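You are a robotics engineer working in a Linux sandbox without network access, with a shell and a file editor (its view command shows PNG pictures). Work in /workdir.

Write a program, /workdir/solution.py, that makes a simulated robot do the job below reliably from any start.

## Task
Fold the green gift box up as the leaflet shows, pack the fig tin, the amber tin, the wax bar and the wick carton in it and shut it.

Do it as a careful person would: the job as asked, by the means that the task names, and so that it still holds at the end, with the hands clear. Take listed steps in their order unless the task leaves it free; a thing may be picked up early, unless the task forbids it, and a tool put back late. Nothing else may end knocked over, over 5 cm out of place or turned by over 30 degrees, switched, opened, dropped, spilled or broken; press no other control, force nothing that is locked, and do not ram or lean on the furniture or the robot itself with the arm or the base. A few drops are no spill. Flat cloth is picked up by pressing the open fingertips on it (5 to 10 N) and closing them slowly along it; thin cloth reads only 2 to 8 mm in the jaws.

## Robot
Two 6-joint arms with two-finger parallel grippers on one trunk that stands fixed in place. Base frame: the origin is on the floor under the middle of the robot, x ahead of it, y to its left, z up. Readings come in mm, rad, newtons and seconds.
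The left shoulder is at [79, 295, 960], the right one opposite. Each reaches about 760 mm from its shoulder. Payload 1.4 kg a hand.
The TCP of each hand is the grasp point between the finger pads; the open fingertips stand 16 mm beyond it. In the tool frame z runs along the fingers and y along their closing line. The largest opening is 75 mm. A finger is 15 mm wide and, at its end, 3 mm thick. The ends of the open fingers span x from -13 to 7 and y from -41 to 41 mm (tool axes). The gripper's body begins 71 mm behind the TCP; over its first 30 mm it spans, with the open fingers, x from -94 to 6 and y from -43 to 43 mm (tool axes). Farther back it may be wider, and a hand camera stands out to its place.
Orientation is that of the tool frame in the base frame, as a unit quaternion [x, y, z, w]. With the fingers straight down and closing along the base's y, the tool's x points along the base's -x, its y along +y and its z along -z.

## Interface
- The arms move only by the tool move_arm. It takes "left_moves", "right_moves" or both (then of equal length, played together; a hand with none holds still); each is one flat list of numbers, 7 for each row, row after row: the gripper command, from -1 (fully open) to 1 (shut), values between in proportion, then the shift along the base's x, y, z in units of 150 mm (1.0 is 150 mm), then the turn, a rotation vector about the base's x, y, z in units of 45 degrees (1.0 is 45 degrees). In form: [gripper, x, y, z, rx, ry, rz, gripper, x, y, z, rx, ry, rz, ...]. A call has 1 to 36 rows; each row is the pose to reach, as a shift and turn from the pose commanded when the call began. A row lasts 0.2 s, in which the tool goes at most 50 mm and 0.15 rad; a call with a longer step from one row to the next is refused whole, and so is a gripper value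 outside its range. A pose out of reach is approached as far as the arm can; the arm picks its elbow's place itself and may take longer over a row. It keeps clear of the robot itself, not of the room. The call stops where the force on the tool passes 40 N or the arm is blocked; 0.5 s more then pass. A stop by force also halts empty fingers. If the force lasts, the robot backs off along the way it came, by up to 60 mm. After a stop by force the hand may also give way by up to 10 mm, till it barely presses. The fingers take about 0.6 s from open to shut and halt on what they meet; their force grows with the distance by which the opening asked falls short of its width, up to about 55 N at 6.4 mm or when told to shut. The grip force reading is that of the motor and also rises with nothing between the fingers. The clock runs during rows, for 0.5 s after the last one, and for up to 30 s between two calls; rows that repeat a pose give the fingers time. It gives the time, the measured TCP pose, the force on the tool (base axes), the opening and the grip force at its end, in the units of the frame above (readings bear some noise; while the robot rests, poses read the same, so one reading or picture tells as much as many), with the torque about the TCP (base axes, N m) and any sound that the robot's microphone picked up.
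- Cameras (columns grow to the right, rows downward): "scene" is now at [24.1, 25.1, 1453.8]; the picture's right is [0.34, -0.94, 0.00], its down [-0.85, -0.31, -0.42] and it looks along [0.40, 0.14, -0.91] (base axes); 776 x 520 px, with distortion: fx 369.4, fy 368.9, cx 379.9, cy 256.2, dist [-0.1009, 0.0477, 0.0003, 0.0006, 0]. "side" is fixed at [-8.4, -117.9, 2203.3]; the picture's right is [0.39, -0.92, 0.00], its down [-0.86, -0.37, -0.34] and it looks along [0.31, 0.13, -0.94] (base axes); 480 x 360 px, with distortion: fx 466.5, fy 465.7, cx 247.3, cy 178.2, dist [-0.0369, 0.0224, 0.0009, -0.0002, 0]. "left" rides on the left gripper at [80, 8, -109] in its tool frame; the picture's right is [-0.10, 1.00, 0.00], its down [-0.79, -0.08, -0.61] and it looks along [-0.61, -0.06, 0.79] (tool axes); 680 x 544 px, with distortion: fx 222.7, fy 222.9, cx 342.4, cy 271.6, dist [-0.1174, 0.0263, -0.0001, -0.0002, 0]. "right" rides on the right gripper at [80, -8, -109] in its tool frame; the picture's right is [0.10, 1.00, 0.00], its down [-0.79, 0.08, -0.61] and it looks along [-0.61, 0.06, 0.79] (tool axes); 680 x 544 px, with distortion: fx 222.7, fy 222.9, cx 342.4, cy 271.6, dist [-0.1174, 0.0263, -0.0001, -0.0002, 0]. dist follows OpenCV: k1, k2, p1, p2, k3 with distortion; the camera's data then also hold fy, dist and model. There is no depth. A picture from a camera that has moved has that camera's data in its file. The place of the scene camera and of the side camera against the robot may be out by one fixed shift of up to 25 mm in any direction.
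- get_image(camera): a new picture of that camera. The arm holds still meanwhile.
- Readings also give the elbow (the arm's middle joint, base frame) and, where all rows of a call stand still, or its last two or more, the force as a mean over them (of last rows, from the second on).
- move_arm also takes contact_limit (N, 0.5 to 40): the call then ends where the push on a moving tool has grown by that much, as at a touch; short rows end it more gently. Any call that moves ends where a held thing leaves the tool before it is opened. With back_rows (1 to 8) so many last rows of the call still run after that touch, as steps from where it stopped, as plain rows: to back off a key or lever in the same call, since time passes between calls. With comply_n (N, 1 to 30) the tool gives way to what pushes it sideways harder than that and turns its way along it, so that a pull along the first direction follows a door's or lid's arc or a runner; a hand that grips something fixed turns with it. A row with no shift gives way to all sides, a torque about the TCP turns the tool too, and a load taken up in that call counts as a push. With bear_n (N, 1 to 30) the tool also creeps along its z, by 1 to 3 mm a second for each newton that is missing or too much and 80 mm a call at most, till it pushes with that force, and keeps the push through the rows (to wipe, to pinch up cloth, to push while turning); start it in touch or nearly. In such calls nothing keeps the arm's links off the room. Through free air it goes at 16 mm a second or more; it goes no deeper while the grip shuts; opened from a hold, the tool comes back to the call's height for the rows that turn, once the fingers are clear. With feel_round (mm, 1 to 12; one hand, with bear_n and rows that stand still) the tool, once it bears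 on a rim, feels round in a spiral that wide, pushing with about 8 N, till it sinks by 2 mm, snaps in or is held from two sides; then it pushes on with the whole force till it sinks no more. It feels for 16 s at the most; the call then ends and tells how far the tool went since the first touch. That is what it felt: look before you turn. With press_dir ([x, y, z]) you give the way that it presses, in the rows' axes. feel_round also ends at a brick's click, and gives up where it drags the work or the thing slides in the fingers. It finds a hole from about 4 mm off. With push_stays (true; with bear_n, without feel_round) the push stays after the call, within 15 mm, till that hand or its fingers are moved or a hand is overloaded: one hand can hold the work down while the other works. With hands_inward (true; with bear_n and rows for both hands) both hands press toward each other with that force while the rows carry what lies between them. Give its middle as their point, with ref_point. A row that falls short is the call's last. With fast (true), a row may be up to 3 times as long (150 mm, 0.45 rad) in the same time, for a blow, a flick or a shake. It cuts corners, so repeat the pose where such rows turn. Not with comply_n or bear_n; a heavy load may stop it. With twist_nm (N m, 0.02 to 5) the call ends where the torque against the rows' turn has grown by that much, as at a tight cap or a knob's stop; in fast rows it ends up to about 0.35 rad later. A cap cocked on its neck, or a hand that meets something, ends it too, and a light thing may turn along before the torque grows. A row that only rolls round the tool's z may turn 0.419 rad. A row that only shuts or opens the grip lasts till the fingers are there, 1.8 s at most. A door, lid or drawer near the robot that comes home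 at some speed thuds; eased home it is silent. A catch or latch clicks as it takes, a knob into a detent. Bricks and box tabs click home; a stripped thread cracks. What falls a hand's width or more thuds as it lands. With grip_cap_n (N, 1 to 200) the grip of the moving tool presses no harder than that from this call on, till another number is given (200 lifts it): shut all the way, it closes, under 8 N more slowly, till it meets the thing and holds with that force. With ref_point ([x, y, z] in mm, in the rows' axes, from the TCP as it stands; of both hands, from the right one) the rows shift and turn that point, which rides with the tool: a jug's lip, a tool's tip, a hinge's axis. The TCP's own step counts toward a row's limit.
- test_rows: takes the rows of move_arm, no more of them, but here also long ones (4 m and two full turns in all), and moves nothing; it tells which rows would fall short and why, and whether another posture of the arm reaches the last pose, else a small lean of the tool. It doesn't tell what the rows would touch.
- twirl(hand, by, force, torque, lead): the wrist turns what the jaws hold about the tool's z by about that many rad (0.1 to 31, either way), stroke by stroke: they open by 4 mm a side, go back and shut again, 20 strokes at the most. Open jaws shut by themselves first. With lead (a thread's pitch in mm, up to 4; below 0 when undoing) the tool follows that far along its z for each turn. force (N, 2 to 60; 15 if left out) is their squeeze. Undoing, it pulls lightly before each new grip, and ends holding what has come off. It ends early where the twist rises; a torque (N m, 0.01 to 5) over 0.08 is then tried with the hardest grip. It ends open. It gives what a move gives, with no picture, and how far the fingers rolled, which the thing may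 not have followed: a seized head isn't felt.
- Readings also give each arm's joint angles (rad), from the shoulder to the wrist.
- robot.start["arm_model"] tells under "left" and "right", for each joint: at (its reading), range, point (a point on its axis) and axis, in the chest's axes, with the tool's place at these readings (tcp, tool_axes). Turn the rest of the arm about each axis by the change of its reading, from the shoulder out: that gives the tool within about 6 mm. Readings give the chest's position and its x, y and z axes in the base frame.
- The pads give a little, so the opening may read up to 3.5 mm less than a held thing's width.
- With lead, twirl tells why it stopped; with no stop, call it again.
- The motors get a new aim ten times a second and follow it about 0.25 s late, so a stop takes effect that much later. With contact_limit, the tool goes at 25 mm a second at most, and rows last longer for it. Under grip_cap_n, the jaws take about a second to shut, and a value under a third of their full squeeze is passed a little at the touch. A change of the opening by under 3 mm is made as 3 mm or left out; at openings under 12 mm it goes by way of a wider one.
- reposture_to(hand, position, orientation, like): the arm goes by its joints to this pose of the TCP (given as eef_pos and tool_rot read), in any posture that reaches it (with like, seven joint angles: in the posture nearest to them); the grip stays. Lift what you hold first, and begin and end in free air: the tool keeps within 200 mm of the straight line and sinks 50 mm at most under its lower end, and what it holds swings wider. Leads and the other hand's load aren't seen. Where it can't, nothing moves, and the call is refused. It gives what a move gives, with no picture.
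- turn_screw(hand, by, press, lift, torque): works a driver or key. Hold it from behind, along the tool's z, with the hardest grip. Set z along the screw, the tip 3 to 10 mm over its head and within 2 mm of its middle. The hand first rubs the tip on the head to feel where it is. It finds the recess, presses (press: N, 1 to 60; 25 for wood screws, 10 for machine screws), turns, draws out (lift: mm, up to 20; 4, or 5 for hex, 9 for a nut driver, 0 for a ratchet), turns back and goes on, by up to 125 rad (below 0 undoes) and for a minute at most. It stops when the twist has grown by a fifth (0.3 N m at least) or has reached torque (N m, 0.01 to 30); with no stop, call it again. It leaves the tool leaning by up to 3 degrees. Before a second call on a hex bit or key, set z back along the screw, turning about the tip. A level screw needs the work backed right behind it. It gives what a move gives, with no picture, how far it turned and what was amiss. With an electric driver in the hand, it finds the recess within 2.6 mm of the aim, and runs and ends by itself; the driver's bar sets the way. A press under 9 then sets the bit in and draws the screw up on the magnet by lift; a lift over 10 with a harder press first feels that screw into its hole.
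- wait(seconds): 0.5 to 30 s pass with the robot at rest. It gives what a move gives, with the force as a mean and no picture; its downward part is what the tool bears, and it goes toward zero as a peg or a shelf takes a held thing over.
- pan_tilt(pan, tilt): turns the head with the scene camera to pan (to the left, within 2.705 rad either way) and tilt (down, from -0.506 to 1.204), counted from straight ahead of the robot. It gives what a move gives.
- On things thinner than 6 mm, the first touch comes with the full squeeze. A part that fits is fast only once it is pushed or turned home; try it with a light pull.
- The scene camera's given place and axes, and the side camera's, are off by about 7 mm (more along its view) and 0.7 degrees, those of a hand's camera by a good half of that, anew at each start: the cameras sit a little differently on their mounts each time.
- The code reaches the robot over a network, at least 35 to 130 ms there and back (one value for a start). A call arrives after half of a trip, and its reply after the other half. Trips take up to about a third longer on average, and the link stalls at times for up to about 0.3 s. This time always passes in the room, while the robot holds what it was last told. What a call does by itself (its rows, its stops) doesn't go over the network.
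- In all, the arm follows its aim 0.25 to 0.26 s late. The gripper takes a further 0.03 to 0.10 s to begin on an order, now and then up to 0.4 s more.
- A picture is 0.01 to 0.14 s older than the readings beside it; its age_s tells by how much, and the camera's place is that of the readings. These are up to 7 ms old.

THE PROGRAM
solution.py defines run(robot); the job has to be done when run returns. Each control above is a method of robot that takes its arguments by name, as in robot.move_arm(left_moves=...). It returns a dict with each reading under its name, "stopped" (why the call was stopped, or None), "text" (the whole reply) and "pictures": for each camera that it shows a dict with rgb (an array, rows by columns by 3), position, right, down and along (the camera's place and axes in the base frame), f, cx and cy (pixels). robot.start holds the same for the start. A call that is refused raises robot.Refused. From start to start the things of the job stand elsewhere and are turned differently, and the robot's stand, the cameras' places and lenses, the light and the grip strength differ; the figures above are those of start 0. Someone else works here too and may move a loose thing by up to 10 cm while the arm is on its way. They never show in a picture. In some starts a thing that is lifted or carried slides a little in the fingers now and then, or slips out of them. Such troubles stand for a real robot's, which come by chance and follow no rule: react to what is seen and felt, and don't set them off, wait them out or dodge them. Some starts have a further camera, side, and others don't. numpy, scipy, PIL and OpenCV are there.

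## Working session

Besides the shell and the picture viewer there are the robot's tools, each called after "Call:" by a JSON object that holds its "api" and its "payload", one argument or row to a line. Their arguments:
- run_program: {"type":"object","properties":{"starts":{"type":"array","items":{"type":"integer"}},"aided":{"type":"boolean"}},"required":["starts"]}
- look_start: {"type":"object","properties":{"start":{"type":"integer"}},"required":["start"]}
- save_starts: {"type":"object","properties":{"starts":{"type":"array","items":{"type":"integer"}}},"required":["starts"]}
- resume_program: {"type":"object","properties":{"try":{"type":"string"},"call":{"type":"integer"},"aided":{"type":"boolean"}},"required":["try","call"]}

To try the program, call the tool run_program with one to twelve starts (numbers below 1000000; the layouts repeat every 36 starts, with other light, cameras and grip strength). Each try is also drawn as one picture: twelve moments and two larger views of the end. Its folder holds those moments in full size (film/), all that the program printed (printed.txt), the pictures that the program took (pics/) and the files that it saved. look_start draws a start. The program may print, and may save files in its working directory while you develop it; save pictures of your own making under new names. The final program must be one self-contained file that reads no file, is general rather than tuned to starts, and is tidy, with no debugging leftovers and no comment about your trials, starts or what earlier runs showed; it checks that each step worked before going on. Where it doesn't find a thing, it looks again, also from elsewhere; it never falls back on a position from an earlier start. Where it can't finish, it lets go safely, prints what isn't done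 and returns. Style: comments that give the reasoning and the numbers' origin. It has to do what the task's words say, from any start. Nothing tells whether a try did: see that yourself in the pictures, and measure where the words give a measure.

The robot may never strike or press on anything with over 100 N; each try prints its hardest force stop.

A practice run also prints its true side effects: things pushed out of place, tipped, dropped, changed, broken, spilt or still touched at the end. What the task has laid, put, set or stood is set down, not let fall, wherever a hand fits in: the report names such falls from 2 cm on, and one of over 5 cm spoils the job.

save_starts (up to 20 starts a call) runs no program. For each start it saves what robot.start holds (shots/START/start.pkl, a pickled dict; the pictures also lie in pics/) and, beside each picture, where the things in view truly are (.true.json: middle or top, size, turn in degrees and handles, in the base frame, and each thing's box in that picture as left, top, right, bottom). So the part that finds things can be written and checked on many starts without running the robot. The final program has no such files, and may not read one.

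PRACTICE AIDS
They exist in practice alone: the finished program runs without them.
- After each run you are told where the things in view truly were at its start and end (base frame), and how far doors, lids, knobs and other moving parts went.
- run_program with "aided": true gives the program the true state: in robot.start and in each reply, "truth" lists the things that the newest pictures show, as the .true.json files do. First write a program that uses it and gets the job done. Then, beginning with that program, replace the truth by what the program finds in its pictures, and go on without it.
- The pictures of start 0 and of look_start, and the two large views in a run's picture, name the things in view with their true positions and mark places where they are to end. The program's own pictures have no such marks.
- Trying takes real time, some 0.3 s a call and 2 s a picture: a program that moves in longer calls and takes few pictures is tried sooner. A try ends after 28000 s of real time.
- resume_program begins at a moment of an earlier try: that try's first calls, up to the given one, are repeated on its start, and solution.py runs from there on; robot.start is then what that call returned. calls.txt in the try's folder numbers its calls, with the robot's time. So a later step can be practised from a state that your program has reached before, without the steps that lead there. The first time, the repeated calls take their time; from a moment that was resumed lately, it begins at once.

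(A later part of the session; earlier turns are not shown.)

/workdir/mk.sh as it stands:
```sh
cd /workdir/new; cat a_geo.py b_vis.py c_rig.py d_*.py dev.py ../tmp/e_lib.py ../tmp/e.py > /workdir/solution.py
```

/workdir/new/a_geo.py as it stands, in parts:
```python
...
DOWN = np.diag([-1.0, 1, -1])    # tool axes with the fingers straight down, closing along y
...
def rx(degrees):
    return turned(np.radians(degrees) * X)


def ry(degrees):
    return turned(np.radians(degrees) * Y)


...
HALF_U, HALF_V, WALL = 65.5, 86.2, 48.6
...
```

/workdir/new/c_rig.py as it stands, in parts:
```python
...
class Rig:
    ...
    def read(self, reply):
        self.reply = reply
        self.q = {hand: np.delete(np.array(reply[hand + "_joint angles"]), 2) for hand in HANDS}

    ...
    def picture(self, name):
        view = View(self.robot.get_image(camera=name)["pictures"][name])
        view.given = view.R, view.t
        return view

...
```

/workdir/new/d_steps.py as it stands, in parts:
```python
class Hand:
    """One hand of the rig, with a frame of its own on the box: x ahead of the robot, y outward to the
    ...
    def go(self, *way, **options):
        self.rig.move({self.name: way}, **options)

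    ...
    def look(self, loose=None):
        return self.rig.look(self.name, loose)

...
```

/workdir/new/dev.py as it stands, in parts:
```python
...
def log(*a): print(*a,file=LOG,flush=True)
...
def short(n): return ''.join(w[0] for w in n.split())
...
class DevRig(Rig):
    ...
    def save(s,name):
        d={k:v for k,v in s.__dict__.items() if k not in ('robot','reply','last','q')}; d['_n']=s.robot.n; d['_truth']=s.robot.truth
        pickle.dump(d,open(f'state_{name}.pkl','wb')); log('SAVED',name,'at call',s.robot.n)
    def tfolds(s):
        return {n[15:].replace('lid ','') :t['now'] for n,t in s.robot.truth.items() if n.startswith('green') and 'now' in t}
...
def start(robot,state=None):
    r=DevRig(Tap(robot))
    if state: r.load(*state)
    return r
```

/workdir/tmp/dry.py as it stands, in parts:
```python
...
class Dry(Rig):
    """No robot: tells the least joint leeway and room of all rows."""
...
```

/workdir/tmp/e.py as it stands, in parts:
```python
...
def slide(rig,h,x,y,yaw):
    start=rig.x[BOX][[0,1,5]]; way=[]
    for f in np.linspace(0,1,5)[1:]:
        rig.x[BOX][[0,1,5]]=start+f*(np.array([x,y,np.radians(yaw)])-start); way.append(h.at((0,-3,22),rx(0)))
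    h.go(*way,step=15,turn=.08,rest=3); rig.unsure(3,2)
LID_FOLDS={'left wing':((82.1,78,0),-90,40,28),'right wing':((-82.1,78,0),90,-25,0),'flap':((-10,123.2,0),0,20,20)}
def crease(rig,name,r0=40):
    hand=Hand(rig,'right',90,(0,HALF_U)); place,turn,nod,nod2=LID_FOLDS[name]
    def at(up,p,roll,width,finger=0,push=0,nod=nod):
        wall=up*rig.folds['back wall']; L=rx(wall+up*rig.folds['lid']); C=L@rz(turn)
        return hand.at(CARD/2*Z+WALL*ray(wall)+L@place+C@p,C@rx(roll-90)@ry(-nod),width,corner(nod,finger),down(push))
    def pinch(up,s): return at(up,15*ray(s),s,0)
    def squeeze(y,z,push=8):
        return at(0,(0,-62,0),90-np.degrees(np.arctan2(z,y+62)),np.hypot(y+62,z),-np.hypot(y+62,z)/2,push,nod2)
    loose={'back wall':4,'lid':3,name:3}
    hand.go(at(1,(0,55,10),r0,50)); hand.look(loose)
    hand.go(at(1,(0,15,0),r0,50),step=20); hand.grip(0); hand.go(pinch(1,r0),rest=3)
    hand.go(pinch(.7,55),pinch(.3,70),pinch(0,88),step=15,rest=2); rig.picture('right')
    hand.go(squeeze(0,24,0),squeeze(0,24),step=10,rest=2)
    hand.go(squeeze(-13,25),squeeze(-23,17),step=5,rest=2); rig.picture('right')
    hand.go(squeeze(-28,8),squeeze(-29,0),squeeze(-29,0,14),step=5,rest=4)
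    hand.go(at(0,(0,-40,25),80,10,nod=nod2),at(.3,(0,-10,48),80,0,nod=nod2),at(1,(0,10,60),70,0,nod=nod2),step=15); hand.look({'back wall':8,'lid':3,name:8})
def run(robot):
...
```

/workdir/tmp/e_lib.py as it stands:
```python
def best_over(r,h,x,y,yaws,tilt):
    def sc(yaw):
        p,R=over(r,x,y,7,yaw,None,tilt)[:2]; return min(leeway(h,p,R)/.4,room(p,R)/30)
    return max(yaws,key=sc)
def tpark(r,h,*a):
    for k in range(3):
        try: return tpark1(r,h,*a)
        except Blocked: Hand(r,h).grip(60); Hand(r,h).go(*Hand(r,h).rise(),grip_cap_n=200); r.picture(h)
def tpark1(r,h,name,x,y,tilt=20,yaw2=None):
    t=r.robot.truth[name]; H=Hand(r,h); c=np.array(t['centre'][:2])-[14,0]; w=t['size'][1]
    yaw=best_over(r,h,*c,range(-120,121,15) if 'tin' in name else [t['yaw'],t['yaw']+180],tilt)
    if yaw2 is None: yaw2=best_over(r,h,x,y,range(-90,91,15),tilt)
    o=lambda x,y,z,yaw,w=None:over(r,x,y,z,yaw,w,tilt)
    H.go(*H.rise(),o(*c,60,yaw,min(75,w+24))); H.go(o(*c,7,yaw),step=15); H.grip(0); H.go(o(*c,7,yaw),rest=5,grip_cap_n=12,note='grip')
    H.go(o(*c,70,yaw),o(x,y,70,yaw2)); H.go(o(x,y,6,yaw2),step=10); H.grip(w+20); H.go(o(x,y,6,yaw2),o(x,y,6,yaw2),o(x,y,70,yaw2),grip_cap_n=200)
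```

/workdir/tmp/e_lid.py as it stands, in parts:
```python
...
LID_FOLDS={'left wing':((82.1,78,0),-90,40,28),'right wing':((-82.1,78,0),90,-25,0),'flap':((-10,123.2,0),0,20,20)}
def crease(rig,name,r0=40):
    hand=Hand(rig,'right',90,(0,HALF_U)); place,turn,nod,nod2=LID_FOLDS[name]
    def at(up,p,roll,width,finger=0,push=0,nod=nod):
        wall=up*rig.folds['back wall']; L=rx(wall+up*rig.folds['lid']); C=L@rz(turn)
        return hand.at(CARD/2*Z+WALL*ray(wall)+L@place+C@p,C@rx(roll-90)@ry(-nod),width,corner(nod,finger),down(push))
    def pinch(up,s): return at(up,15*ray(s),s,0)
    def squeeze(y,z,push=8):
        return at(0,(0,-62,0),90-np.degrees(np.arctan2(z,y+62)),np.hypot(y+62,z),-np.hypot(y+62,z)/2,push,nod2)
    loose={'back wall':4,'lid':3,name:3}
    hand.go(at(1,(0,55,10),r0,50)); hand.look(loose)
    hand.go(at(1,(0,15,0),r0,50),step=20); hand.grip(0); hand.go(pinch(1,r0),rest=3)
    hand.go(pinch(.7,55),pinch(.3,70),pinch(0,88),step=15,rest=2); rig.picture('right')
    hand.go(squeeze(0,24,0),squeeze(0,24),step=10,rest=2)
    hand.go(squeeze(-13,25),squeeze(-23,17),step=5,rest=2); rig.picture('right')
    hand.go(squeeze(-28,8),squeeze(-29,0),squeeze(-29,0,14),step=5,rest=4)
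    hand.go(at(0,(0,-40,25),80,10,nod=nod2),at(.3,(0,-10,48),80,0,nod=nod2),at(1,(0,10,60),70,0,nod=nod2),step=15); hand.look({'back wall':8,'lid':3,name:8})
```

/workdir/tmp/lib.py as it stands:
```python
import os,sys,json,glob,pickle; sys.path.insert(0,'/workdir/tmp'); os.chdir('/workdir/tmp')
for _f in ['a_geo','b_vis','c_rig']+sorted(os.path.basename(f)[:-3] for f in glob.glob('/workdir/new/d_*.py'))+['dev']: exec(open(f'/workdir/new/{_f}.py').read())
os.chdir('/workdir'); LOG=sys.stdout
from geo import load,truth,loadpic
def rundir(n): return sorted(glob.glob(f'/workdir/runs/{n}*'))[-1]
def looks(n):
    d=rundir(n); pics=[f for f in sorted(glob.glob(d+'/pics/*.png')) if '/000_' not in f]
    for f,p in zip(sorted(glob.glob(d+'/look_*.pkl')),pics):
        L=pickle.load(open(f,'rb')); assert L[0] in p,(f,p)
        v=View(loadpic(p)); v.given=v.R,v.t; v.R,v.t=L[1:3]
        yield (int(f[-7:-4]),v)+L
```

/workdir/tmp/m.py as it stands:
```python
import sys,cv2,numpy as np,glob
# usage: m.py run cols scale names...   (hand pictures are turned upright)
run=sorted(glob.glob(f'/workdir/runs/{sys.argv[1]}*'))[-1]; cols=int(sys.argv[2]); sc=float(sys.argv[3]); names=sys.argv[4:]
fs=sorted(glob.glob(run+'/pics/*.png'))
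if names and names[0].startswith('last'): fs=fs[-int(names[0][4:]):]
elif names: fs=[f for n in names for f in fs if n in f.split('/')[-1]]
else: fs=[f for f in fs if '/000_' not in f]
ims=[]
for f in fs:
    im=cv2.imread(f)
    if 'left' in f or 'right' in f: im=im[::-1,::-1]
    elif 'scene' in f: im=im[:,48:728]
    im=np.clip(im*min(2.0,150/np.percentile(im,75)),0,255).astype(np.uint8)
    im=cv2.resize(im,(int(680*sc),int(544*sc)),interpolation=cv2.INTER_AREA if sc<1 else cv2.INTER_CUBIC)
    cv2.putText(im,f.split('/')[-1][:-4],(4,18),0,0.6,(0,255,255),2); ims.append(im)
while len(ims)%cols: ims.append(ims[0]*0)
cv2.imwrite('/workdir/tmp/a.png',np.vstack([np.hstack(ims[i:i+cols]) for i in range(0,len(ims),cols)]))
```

Call:
{"api": "resume_program", "payload": {
  "try": "052_start13",
  "call": 230,
  "aided": true
}}

```text
start 13: the program crashed; ended at 507 s after 26 calls; force stops 1, the hardest at 44 N; side effects: gift front is still touched; gift inner is still touched; gift right dust is still touched; picture: runs/056_start13/film.png
truly, at the start (base frame, mm): green gift box middle [398.0, -27.0, 741.0], turned -88.0 degrees; fig tin middle [269.0, -210.0, 749.0], turned -6.0 degrees; green gift box inside top [400.0, -27.0, 742.0], turned -88.0 degrees; amber tin middle [400.0, -235.0, 749.0], turned 120.0 degrees; wax bar middle [327.0, 194.0, 749.0], turned -88.0 degrees; wick carton middle [246.0, 240.0, 749.0], turned -96.0 degrees; green gift box right side middle [403.0, -138.0, 741.0], turned to -0.0 degrees (shut 90.0, open 0.0); green gift box right front ear middle [311.0, -141.0, 741.0], turned to -0.0 degrees (shut 90.0, open 0.0); green gift box left side middle [394.0, 83.0, 741.0], turned to -0.0 degrees (shut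 90.0, open 0.0); green gift box left front ear middle [302.0, 80.0, 741.0], turned to -0.0 degrees (shut 90.0, open 0.0); green gift box right back ear middle [492.0, -134.0, 741.0], turned to 0.0 degrees (shut 90.0, open 0.0); green gift box front wall middle [308.0, -31.0, 741.0], turned to -0.0 degrees (shut 90.0, open 0.0); green gift box left back ear middle [483.0, 87.0, 741.0], turned to 0.0 degrees (shut 90.0, open 0.0); green gift box wall top middle [281.0, -32.0, 741.0], turned to -0.0 degrees (shut 90.0, open 0.0); green gift box inner wall middle [254.0, -33.0, 741.0], turned to -0.0 degrees (shut 90.0, open 0.0); green gift box back wall middle [488.0, -24.0, 741.0], turned to -0.0 degrees (shut 90.0, open 0.0)
truly, at the end (base frame, mm): green gift box middle [393.0, 28.0, 753.0], turned -141.0 degrees; fig tin middle [578.0, -306.0, 749.0], turned -156.0 degrees; green gift box inside top [394.0, 27.0, 754.0], turned -141.0 degrees; amber tin middle [639.0, -252.0, 749.0], turned 136.0 degrees; wax bar middle [344.0, 374.0, 749.0], turned 90.0 degrees; wick carton middle [284.0, 451.0, 749.0], turned -106.0 degrees; green gift box front wall middle [349.0, 78.0, 776.0], turned to 89.5 degrees (shut 90.0, open 0.0); green gift box right lid wing middle [429.0, -171.0, 762.0], turned to 47.7 degrees (shut 90.0, open 0.0); green gift box wall top middle [349.0, 74.0, 800.0], turned to 94.5 degrees (shut 90.0, open 0.0); green gift box lid middle [502.0, -109.0, 760.0], turned to 1.2 degrees (shut 90.0, open 0.0); green gift box right side middle [324.0, -27.0, 767.0], turned to 91.6 degrees (shut 90.0, open 0.0); green gift box left side middle [457.0, 80.0, 788.0], turned to 89.8 degrees (shut 90.0, open 0.0); green gift box lid flap middle [552.0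, -173.0, 766.0], turned to 1.6 degrees (shut 90.0, open 0.0); green gift box right back ear middle [384.0, -59.0, 770.0], turned to 89.5 degrees (shut 90.0, open 0.0); green gift box back wall middle [449.0, -42.0, 755.0], turned to 1.7 degrees (shut 90.0, open 0.0); green gift box left back ear middle [476.0, 14.0, 785.0], turned to 89.5 degrees (shut 90.0, open 0.0)
truly, parts that move: green gift box right side turns from 90 (shut) to 0 (open) degrees: -0 at the start, -0 to 91.6 on the way, 91.6 at the end; green gift box right front ear turns from 90 (shut) to 0 (open) degrees: -0 at the start, -0 to 89.6 on the way, 89.6 at the end; green gift box left side turns from 90 (shut) to 0 (open) degrees: -0 at the start, -0 to 89.8 on the way, 89.8 at the end; green gift box left front ear turns from 90 (shut) to 0 (open) degrees: -0 at the start, -0 to -0 on the way, -0 at the end; green gift box right back ear turns from 90 (shut) to 0 (open) degrees: 0 at the start, 0 to 90.6 on the way, 89.5 at the end; green gift box front wall turns from 90 (shut) to 0 (open) degrees: -0 at the start, -0 to 90.5 on the way, 89.5 at the end; green gift box left back ear turns from 90 (shut) to 0 (open) degrees: 0 at the start, 0 to 90.4 on the way, 89.5 at the end; green gift box wall top turns from 90 (shut) to 0 (open) degrees: -0 at the start, -0 to 96.7 on the way, 94.5 at the end
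Traceback (most recent call last):
  File "solution.py", line 953, in run
    crease(r,name); r.save(short(name))
    ~~~~~~^^^^^^^^
  File "solution.py", line 944, in crease
    hand.go(squeeze(-13,25),squeeze(-23,17),step=5,rest=2); rig.picture('right')
    ~~~~~~~^^^^^^^^^^^^^^^^^^^^^^^^^^^^^^^^^^^^^^^^^^^^^^^
  File "solution.py", line 689, in go
    self.rig.move({self.name: way}, **options)
    ~~~~~~~~~~~~~^^^^^^^^^^^^^^^^^^^^^^^^^^^^^
  File "solution.py", line 898, in move
    try: Rig.move(s,ways,**kw)
         ~~~~~~~~^^^^^^^^^^^^^
  File "solution.py", line 656, in move
    raise Blocked(stop)
<run_path>.Blocked: stopped in row 4 (right hand): the force on the tool passed its limit at 44 N (the readings are from after the stop); the commanded pose is now the measured one
```

```bash
cd /workdir; ./L 0 140 | tail -n +3
```

```text
   look 233 scene  344/453  box [372 30] -124.7 off [-14.4 1.0 -2.0] 0.3 bw=33~1(32) l=-1~2(0)
234  r [163 139 77] is [163 138 75] F [1 -0 -0] w50.0 g0  
   look 235 right  192/396 moved [0.4 0.3 -0.2] box [371 30] -124.6 off [-15.0 1.3 -2.0] 0.4 bw=33~1(32) l=-1~1(0) lw=-1~1(1)
236  r [169 99 68] is [171 99 64] F [-2 4 -1] w50.0 g0  
237  r [164 96 76] is [166 94 74] F [1 -0 -2] w1.5 g58  lw=40
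238  r [189 83 19] is [189 81 19] F [-2 2 1] w1.5 g58  l=-4 lw=87
240  r [188 52 -9] is [187 68 6] F [9 1 33] w65.7 g0  bw=8 l=-1 lw=42 BOX[383 33 742 -127 1]
241  r [188 40 -6] is [184 78 6] F [8 7 24] w42.4 g0  bw=6
243  r [188 37 3] is [184 67 5] F [2 6 15] w32.1 g0  bw=-0 lw=71 BOX[383 35 742 -128 1]
244  r [137 93 119] is [145 93 108] F [5 -2 -3] w1.7 g58  f=-5 l=-9 lw=68 wt=92 BOX[383 19 747 -124 4]
   look 245 right  71/399 moved [-1.5 1.6 -0.4] box [371 30] -124.6 off [-12.5 11.2 -7.2] -0.6 tilt 4 bw=0~8(-0) l=-9~3(-9) lw=68~8(68)
SAVED lw at call 245
246  r [212 156 176] is [202 129 161] F [-9 -0 -6] w1.7 g58  l=2 lw=22 BOX[410 -54 780 -127 20]
247  l [-62 0 22] is [-21 -48 41] F [5 -10 1] w16.3 g58  iw=84 l=17 lw=1 wt=97 BOX[332 -56 791 -93 25]
   look 248 scene FAILED 2/392  box [372 30] -52.0 off [40.0 86.0 -51.2] 41.0 tilt 25 bw=0~4(-0) l=17~3(17)
249  r [181 -139 33] is [179 -144 30] F [-0 1 3] w50.0 g0  bw=13 iw=86 l=3 rw=-4 wt=95 BOX[394 22 755 -53 8]
   look 250 right  69/290 moved [-6.1 -10.1 0.3] box [373 32] -49.4 off [-21.4 10.1 -15.3] 3.6 tilt 8 bw=11~1(13) l=0~2(3) rw=-5~3(-4)
251  r [185 -99 26] is [185 -102 23] F [-2 -2 1] w50.0 g0  f=2
252  r [184 -95 35] is [183 -97 34] F [1 -0 -2] w1.5 g58  rw=46 BOX[394 25 754 -52 7]
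253  r [188 -83 18] is [187 -84 18] F [-3 -5 2] w1.5 g58  bw=1 rw=94 BOX[395 27 753 -51 7]
255  r [192 -51 -11] is [187 -71 6] F [2 -7 29] w66.3 g0  bw=2 rw=48
    STOP 256 row 4 (right hand): the force on the tool passed its limit 
256  r [192 -40 -8] is [184 -84 7] F [1 -0 1] w42.4 g0 ['stops so far: 1, the hardest at 44 N', 'stopped in row 4 (right hand): the force on
```

```bash
cd /workdir; sed -i 's/90-np.degrees(np.arctan2(z,y+62))/90+np.degrees(np.arctan2(z,y+62))/; s/at(0,(0,-40,25),80,10,nod=nod2),at(.3,(0,-10,48),80,0,nod=nod2),at(1,(0,10,60),70,0,nod=nod2)/at(0,(0,-24,25),90,33,16.5,nod=nod2),at(.3,(0,0,40),90,33,16.5,nod=nod2),at(1,(0,20,65),75,33,16.5,nod=nod2)/' tmp/e.py tmp/e_lid.py; ./D; sh mk.sh
```

```text
move 8 leeway 0.29 8r3 room 3
move 17 leeway 0.05 17r4 room 56
move 18 leeway -9.00 18rx room 53
dry: moves 30 leeway -9.00 room 3
```

```bash
cd /workdir; cat > tmp/t1.py <<'E'
exec(open("/workdir/tmp/dry.py").read()); exec(open('tmp/e_lid.py').read())
for name,yaws,nods,nods2 in (('left wing',(-130,-125,-120,-115),(36,42),(0,10,20,30)),('right wing',(-70,-62,-55,-45),(-15,-22,-30),(0,10,20,30))):
    out=[]
    for cx,cy,yaw,nod,nod2 in product((360,385),(0,50),yaws,nods,nods2):
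        sc=[]; LID_FOLDS[name]=(*LID_FOLDS[name][:2],nod,nod2)
        for e in (15,35):
            r=Dry(cx,cy,yaw,back_wall=e,lid=0); r.sample=lambda ways,a,b:{h:[(*w[:2],0,w[3]) for w in way] for h,way in ways.items()}
            crease(r,name); sc.append((min(r.m/.15,r.rm/10),'%.2f/%d %s'%(r.m,r.rm,r.worst)))
        out.append((min(sc),cx,cy,yaw,nod,nod2))
    for cx,cy in product((360,385),(0,50)):
        for o in sorted((o for o in out if o[1:3]==(cx,cy)),reverse=True)[:2]: print(name,o[0][1],o[1:])
E
python3 tmp/t1.py
```

```text
left wing 0.14/15 6r3 (360, 0, -120, 42, 30)
left wing -0.00/14 8r4 (360, 0, -120, 42, 20)
left wing 0.16/15 8r4 (360, 50, -120, 42, 30)
left wing 0.02/29 1r4 (360, 50, -115, 42, 30)
left wing 0.18/15 1r4 (385, 0, -125, 42, 30)
left wing 0.02/36 1r4 (385, 0, -120, 42, 30)
left wing 0.14/15 8r4 (385, 50, -125, 42, 30)
left wing 0.07/15 1r4 (385, 50, -125, 36, 30)
right wing 0.21/44 6r4 (360, 0, -45, -22, 30)
right wing 0.21/43 6r4 (360, 0, -45, -15, 30)
right wing 0.05/5 6r4 (360, 50, -62, -22, 10)
right wing 0.05/14 6r4 (360, 50, -62, -30, 10)
right wing 0.10/37 6r4 (385, 0, -55, -22, 30)
right wing 0.10/36 6r4 (385, 0, -55, -30, 30)
right wing 0.09/5 6r4 (385, 50, -70, -30, 0)
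right wing 0.08/0 1r3 (385, 50, -70, -22, 0)
```

```bash
cd /workdir; sed -i 's/squeeze(0,24,0),squeeze(0,24)/squeeze(1,15,0),squeeze(1,15,10)/; s/squeeze(-13,25),squeeze(-23,17)/squeeze(-12,13,10),squeeze(-22,9)/; s/squeeze(-28,8),squeeze(-29,0),/squeeze(-29,0),/; s/at(1,(0,20,65),75,33,16.5,nod=nod2)/at(.7,(0,15,65),90,33,16.5,nod=nod2)/' tmp/e_lid.py; sed -i 's/(-130,-125,-120,-115),(36,42)/(-130,-125,-120),(36,42,48)/; s/(-70,-62,-55,-45)/(-62,-55,-48,-40)/' tmp/t1.py; python3 tmp/t1.py
```

```text
left wing 0.29/23 1r4 (360, 0, -120, 48, 20)
left wing 0.29/23 1r4 (360, 0, -120, 48, 10)
left wing 0.35/23 4r3 (360, 50, -120, 48, 20)
left wing 0.35/23 6r3 (360, 50, -120, 48, 30)
left wing 0.34/23 4r3 (385, 0, -125, 48, 20)
left wing 0.28/23 6r3 (385, 0, -125, 48, 30)
left wing 0.34/23 4r3 (385, 50, -125, 48, 30)
left wing 0.34/23 4r3 (385, 50, -125, 48, 20)
right wing 0.48/59 1r3 (360, 0, -40, -15, 20)
right wing 0.48/50 1r3 (360, 0, -40, -15, 30)
right wing 0.47/50 1r3 (360, 50, -40, -15, 30)
right wing 0.40/36 6r4 (360, 50, -48, -30, 20)
right wing 0.46/36 4r4 (385, 0, -55, -30, 20)
right wing 0.43/44 4r4 (385, 0, -48, -22, 30)
right wing 0.39/44 6r4 (385, 50, -48, -22, 30)
right wing 0.39/50 1r3 (385, 50, -48, -15, 30)
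```

```bash
cd /workdir; sed -i 's/-90,40,28)/-90,47,22)/; s/90,-25,0)/90,-25,22)/' tmp/e_lid.py
cat tmp/e_lid.py > tmp/e.py; cat >> tmp/e.py <<'E'
def run(robot):
    r=start(robot,('052','back')); r.cheat=True; r.quiet=False; r.folds.update({'back wall':32,'lid':0})
    h=Hand(r,'left',90,(0,HALF_U)); R=Hand(r,'right',90,(0,HALF_U))
    for name,yaw in (('left wing',-122),('right wing',-48),('flap',-85)):
        R.go((np.array([400,-240,930.]),rx(15)@ry(-15)@DOWN,None,np.zeros(6)))
        slide(r,h,370,25,yaw); r.look('scene',{'back wall':4,'lid':3})
        crease(r,name); r.save(short(name))
        if r.tfolds()[name]<80: break
    r.picture('scene'); log(r.tfolds())
E
./D; sh mk.sh
```

```text
dry: moves 10 leeway 0.35 room 25Traceback (most recent call last):
  File "/workdir/./D", line 18, in <module>
    try: run(None)
         ~~~^^^^^^
  File "<string>", line 31, in run
KeyError: 'left wing'
```

Call:
{"api": "resume_program", "payload": {
  "try": "052_start13",
  "call": 230,
  "aided": true
}}

```text
start 13: the program ran to its end; ended at 488 s after 16 calls; force stops 0; side effects: gift front is still touched; gift inner is still touched; picture: runs/057_start13/film.png
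truly, at the start (base frame, mm): green gift box middle [398.0, -27.0, 741.0], turned -88.0 degrees; fig tin middle [269.0, -210.0, 749.0], turned -6.0 degrees; green gift box inside top [400.0, -27.0, 742.0], turned -88.0 degrees; amber tin middle [400.0, -235.0, 749.0], turned 120.0 degrees; wax bar middle [327.0, 194.0, 749.0], turned -88.0 degrees; wick carton middle [246.0, 240.0, 749.0], turned -96.0 degrees; green gift box right side middle [403.0, -138.0, 741.0], turned to -0.0 degrees (shut 90.0, open 0.0); green gift box right front ear middle [311.0, -141.0, 741.0], turned to -0.0 degrees (shut 90.0, open 0.0); green gift box left side middle [394.0, 83.0, 741.0], turned to -0.0 degrees (shut 90.0, open 0.0); green gift box left front ear middle [302.0, 80.0, 741.0], turned to -0.0 degrees (shut 90.0, open 0.0); green gift box right back ear middle [492.0, -134.0, 741.0], turned to 0.0 degrees (shut 90.0, open 0.0); green gift box front wall middle [308.0, -31.0, 741.0], turned to -0.0 degrees (shut 90.0, open 0.0); green gift box left back ear middle [483.0, 87.0, 741.0], turned to 0.0 degrees (shut 90.0, open 0.0); green gift box wall top middle [281.0, -32.0, 741.0], turned to -0.0 degrees (shut 90.0, open 0.0); green gift box inner wall middle [254.0, -33.0, 741.0], turned to -0.0 degrees (shut 90.0, open 0.0); green gift box back wall middle [488.0, -24.0, 741.0], turned to -0.0 degrees (shut 90.0, open 0.0)
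truly, at the end (base frame, mm): green gift box middle [379.0, 27.0, 743.0], turned 146.0 degrees; fig tin middle [578.0, -306.0, 749.0], turned -156.0 degrees; green gift box inside top [378.0, 26.0, 744.0], turned 146.0 degrees; amber tin middle [639.0, -252.0, 749.0], turned 136.0 degrees; wax bar middle [344.0, 374.0, 749.0], turned 90.0 degrees; wick carton middle [284.0, 451.0, 749.0], turned -106.0 degrees; green gift box inner wall middle [413.0, 77.0, 767.0], turned to 89.9 degrees (shut 90.0, open 0.0); green gift box front wall middle [416.0, 82.0, 767.0], turned to 89.5 degrees (shut 90.0, open 0.0); green gift box wall top middle [415.0, 79.0, 791.0], turned to 90.7 degrees (shut 90.0, open 0.0); green gift box left front ear middle [462.0, 48.0, 767.0], turned to 89.6 degrees (shut 90.0, open 0.0); green gift box left lid wing middle [363.0, -171.0, 778.0], turned to 41.6 degrees (shut 90.0, open 0.0); green gift box right side middle [308.0, 74.0, 768.0], turned to 91.5 degrees (shut 90.0, open 0.0); green gift box left side middle [452.0, -21.0, 766.0], turned to 89.3 degrees (shut 90.0, open 0.0); green gift box lid middle [284.0, -117.0, 767.0], turned to -1.0 degrees (shut 90.0, open 0.0); green gift box left back ear middle [395.0, -58.0, 767.0], turned to 90.3 degrees (shut 90.0, open 0.0); green gift box right back ear middle [296.0, 8.0, 767.0], turned to 90.5 degrees (shut 90.0, open 0.0)
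truly, parts that move: green gift box right side turns from 90 (shut) to 0 (open) degrees: -0 at the start, -0 to 91.6 on the way, 91.5 at the end; green gift box right front ear turns from 90 (shut) to 0 (open) degrees: -0 at the start, -0 to 89.6 on the way, 89.6 at the end; green gift box left side turns from 90 (shut) to 0 (open) degrees: -0 at the start, -0 to 89.3 on the way, 89.3 at the end; green gift box left front ear turns from 90 (shut) to 0 (open) degrees: -0 at the start, -0 to 89.6 on the way, 89.6 at the end; green gift box right back ear turns from 90 (shut) to 0 (open) degrees: 0 at the start, 0 to 90.6 on the way, 90.5 at the end; green gift box front wall turns from 90 (shut) to 0 (open) degrees: -0 at the start, -0 to 90.1 on the way, 89.5 at the end; green gift box left back ear turns from 90 (shut) to 0 (open) degrees: 0 at the start, 0 to 90.4 on the way, 90.3 at the end; green gift box wall top turns from 90 (shut) to 0 (open) degrees: -0 at the start, -0 to 90.7 on the way, 90.7 at the end
```

```bash
cd /workdir; ./L 0 140 | tail -n +3
```

```text
   look 233 scene  342/454  box [370 25] -122.0 off [-14.5 1.7 -2.0] 0.0 bw=33~1(32) l=-1~2(0)
234  r [164 140 77] is [164 138 76] F [2 -4 0] w50.0 g0  
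   look 235 right  202/384 moved [0.5 0.1 -0.1] box [370 25] -121.9 off [-15.0 2.0 -2.0] 0.1 bw=33~1(32) l=-1~1(0) lw=-0~1(1)
236  r [169 100 68] is [171 101 66] F [-1 3 -0] w50.0 g0  
237  r [164 96 76] is [167 95 75] F [1 1 -2] w1.5 g58  lw=39 BOX[384 25 742 -123 0]
238  r [189 83 19] is [189 80 21] F [4 1 11] w1.5 g58  lw=85
240  r [188 51 10] is [188 67 13] F [4 2 17] w64.4 g0  bw=0 lw=54 BOX[382 28 742 -124 0]
241  r [188 40 7] is [189 67 12] F [2 4 6] w41.6 g3  lw=51 BOX[376 34 743 -126 1]
243  r [188 37 2] is [191 71 6] F [4 2 18] w33.8 g3  lw=35
244  r [153 81 109] is [154 79 107] F [3 -1 -0] w33.2 g0  lw=42 BOX[379 27 743 -124 1]
   look 245 right  206/394 moved [-2.2 5.5 0.8] box [369 25] -122.1 off [-9.6 -1.6 -3.0] 1.9 tilt 1 bw=16~1(-0) l=-4~1(-1) lw=44~1(42)
SAVED lw at call 245
{'right side': 91.5, 'right front ear': 89.6, 'left side': 89.3, 'left front ear': 89.6, 'right back ear': 90.5, 'front wall': 89.5, 'left b
```

```bash
cd /workdir; python3 tmp/m.py 057 3 0.7 $(ls runs/057*/pics/*right.png | tail -3 | xargs -n1 basename)
```

```text
(no output)
```

View /workdir/tmp/a.png

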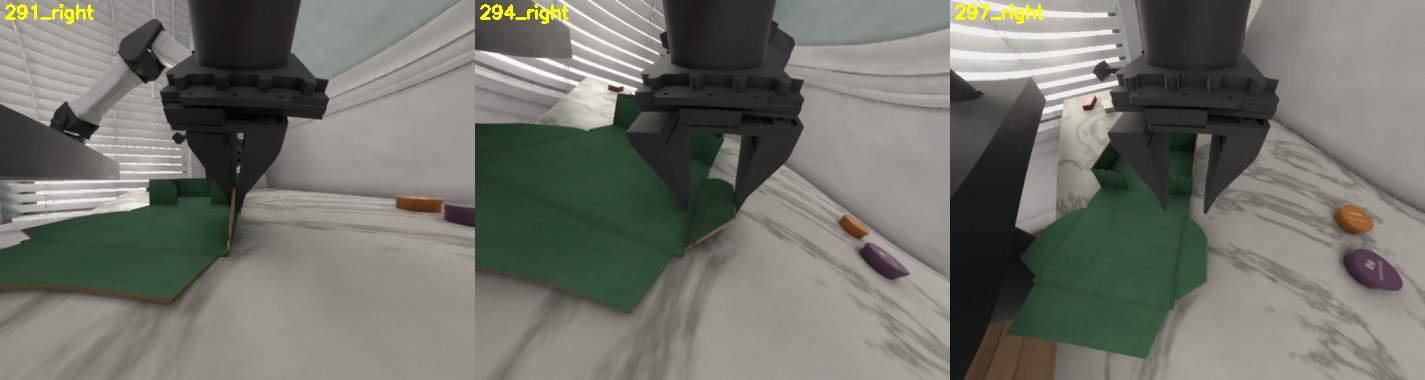

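```bash
cd /workdir; sed -i 's/-90,47,22)/-90,44,22)/; s/pinch(.3,70),pinch(0,88),step=15,rest=2); rig.picture(.right.)/pinch(.3,72),pinch(.03,90),step=15,rest=2)/; s/    hand.go(squeeze(1,15,0),squeeze(1,15,10),step=10,rest=2)/    hand.go(at(0,(0,-2,19),90,62,31,nod=nod2),step=8,turn=.08,rest=3); hand.go(squeeze(-2,15,0),squeeze(-2,15,10),step=6,rest=2)/' tmp/e.py tmp/e_lid.py; sed -i "s/r.tfolds()\[name\]<80/r.tfolds().get(name,90)<80/" tmp/e.py; ./D; sh mk.sh
```

```text
dry: moves 33 leeway 0.29 room 29
```

Call:
{"api": "resume_program", "payload": {
  "try": "052_start13",
  "call": 230,
  "aided": true
}}

```text
start 13: the program ran to its end; ended at 490 s after 16 calls; force stops 0; side effects: gift front is still touched; gift inner is still touched; picture: runs/058_start13/film.png
truly, at the start (base frame, mm): green gift box middle [398.0, -27.0, 741.0], turned -88.0 degrees; fig tin middle [269.0, -210.0, 749.0], turned -6.0 degrees; green gift box inside top [400.0, -27.0, 742.0], turned -88.0 degrees; amber tin middle [400.0, -235.0, 749.0], turned 120.0 degrees; wax bar middle [327.0, 194.0, 749.0], turned -88.0 degrees; wick carton middle [246.0, 240.0, 749.0], turned -96.0 degrees; green gift box right side middle [403.0, -138.0, 741.0], turned to -0.0 degrees (shut 90.0, open 0.0); green gift box right front ear middle [311.0, -141.0, 741.0], turned to -0.0 degrees (shut 90.0, open 0.0); green gift box left side middle [394.0, 83.0, 741.0], turned to -0.0 degrees (shut 90.0, open 0.0); green gift box left front ear middle [302.0, 80.0, 741.0], turned to -0.0 degrees (shut 90.0, open 0.0); green gift box right back ear middle [492.0, -134.0, 741.0], turned to 0.0 degrees (shut 90.0, open 0.0); green gift box front wall middle [308.0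, -31.0, 741.0], turned to -0.0 degrees (shut 90.0, open 0.0); green gift box left back ear middle [483.0, 87.0, 741.0], turned to 0.0 degrees (shut 90.0, open 0.0); green gift box wall top middle [281.0, -32.0, 741.0], turned to -0.0 degrees (shut 90.0, open 0.0); green gift box inner wall middle [254.0, -33.0, 741.0], turned to -0.0 degrees (shut 90.0, open 0.0); green gift box back wall middle [488.0, -24.0, 741.0], turned to -0.0 degrees (shut 90.0, open 0.0)
truly, at the end (base frame, mm): green gift box middle [377.0, 23.0, 743.0], turned 146.0 degrees; fig tin middle [578.0, -306.0, 749.0], turned -156.0 degrees; green gift box inside top [376.0, 22.0, 744.0], turned 146.0 degrees; amber tin middle [639.0, -252.0, 749.0], turned 136.0 degrees; wax bar middle [344.0, 374.0, 749.0], turned 90.0 degrees; wick carton middle [284.0, 451.0, 749.0], turned -106.0 degrees; green gift box inner wall middle [410.0, 73.0, 767.0], turned to 89.9 degrees (shut 90.0, open 0.0); green gift box front wall middle [414.0, 78.0, 767.0], turned to 89.5 degrees (shut 90.0, open 0.0); green gift box wall top middle [412.0, 76.0, 791.0], turned to 90.7 degrees (shut 90.0, open 0.0); green gift box left front ear middle [460.0, 44.0, 766.0], turned to 89.6 degrees (shut 90.0, open 0.0); green gift box left lid wing middle [359.0, -173.0, 781.0], turned to 47.1 degrees (shut 90.0, open 0.0); green gift box right side middle [306.0, 71.0, 769.0], turned to 91.5 degrees (shut 90.0, open 0.0); green gift box left side middle [449.0, -25.0, 767.0], turned to 89.3 degrees (shut 90.0, open 0.0); green gift box left back ear middle [392.0, -62.0, 767.0], turned to 90.3 degrees (shut 90.0, open 0.0); green gift box lid middle [280.0, -120.0, 768.0], turned to -1.2 degrees (shut 90.0, open 0.0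); green gift box right back ear middle [293.0, 4.0, 768.0], turned to 90.6 degrees (shut 90.0, open 0.0)
truly, parts that move: green gift box right side turns from 90 (shut) to 0 (open) degrees: -0 at the start, -0 to 91.6 on the way, 91.5 at the end; green gift box right front ear turns from 90 (shut) to 0 (open) degrees: -0 at the start, -0 to 89.6 on the way, 89.6 at the end; green gift box left side turns from 90 (shut) to 0 (open) degrees: -0 at the start, -0 to 89.3 on the way, 89.3 at the end; green gift box left front ear turns from 90 (shut) to 0 (open) degrees: -0 at the start, -0 to 89.6 on the way, 89.6 at the end; green gift box right back ear turns from 90 (shut) to 0 (open) degrees: 0 at the start, 0 to 90.6 on the way, 90.6 at the end; green gift box front wall turns from 90 (shut) to 0 (open) degrees: -0 at the start, -0 to 89.8 on the way, 89.5 at the end; green gift box left back ear turns from 90 (shut) to 0 (open) degrees: 0 at the start, 0 to 90.4 on the way, 90.3 at the end; green gift box wall top turns from 90 (shut) to 0 (open) degrees: -0 at the start, -0 to 90.7 on the way, 90.7 at the end
```

```bash
cd /workdir; ./L 0 140 | tail -n +6
```

```text
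236  r [169 99 68] is [170 102 66] F [-1 3 -0] w50.0 g0  
237  r [164 96 76] is [166 95 76] F [-0 2 -2] w1.5 g58  lw=39 BOX[384 25 742 -123 0]
238  r [189 82 21] is [189 79 22] F [1 2 7] w1.5 g58  l=-4 lw=88
239  r [188 49 21] is [190 58 19] F [3 1 1] w61.8 g1  bw=2 l=-1 lw=68 BOX[381 28 742 -124 1]
240  r [188 50 10] is [189 58 12] F [2 2 20] w61.2 g0  bw=0 lw=76
241  r [188 40 7] is [189 63 13] F [4 1 10] w41.0 g3  lw=84
243  r [188 37 2] is [189 59 3] F [3 1 19] w33.2 g0  lw=87
244  r [153 81 109] is [155 79 108] F [5 -1 -1] w33.2 g0  bw=13 lw=47 BOX[376 23 743 -124 1]
   look 245 right  177/394 moved [-6.0 5.2 -0.4] box [369 24] -122.1 off [-6.8 0.9 -3.2] 1.9 tilt 1 bw=16~1(13) l=-3~1(-1) lw=52~1(47)
SAVED lw at call 245
{'right side': 91.5, 'right front ear': 89.6, 'left side': 89.3, 'left front ear': 89.6, 'right back ear': 90.6, 'front wall': 89.5, 'left b
```

```bash
cd /workdir; ls; ls new tmp; wc -l new/*; cat mk.sh L D
```

```text
D
L
mk.sh
new
pics
runs
shots
solution.py
src
start0
tmp
new:
a_geo.py
b_vis.py
c_rig.py
d_steps.py
dev.py

tmp:
a.png
an.py
b.png
d_old.py
dry.py
e.py
e_front.py
e_lib.py
e_lid.py
e_lock.py
e_park.py
fcal.py
geo.py
guard.py
kin0.py
lay.py
lib.py
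log.txt
m.py
mont.py
mont0.png
mont1.png
mont2.png
outline.py
t1.py
t2.py
t3.py
true.pkl
  235 new/a_geo.py
  201 new/b_vis.py
  238 new/c_rig.py
  161 new/d_steps.py
   73 new/dev.py
  908 total
cd /workdir/new; cat a_geo.py b_vis.py c_rig.py d_*.py dev.py ../tmp/e_lib.py ../tmp/e.py > /workdir/solution.py
#!/bin/sh
d=$(ls -d /workdir/runs/${1}* | tail -1); cut -c1-${2:-200} $d/log.txt
#!/usr/bin/env python3
exec(open("/workdir/tmp/dry.py").read())
class D2(Dry):
    def move(s,ways,**k):
        m,rm=s.m,s.rm; s.m,s.rm=9,999; Dry.move(s,ways,**k)
        if s.m<.1 or s.rm<5: print('move',s.k,'leeway %.2f'%s.m,s.worst,'room %.0f'%s.rm)
        s.m,s.rm=min(m,s.m),min(rm,s.rm)
    def tfolds(s): return {}
    def angles(s): return ''
    def opening(s,h): return s.aim[h][2]
    def force(s,h): return np.zeros(3)
def start(robot,state):
    global RIG
    RIG=r=D2(0,0,0); d=pickle.load(open(sorted(glob.glob(f'/workdir/runs/{state[0]}*/state_{state[1]}.pkl'))[0],'rb'))
    r.x,r.aim,r.folds=d['x'],d['aim'],d['folds']; r.robot=type('o',(),{'truth':d['_truth']}); return r
def log(*a): pass
exec(open('tmp/e_lib.py').read()); exec(open('tmp/e.py').read())
try: run(None)
finally: print('dry: moves',RIG.k,'leeway %.2f room %.0f'%(RIG.m,RIG.rm))
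```

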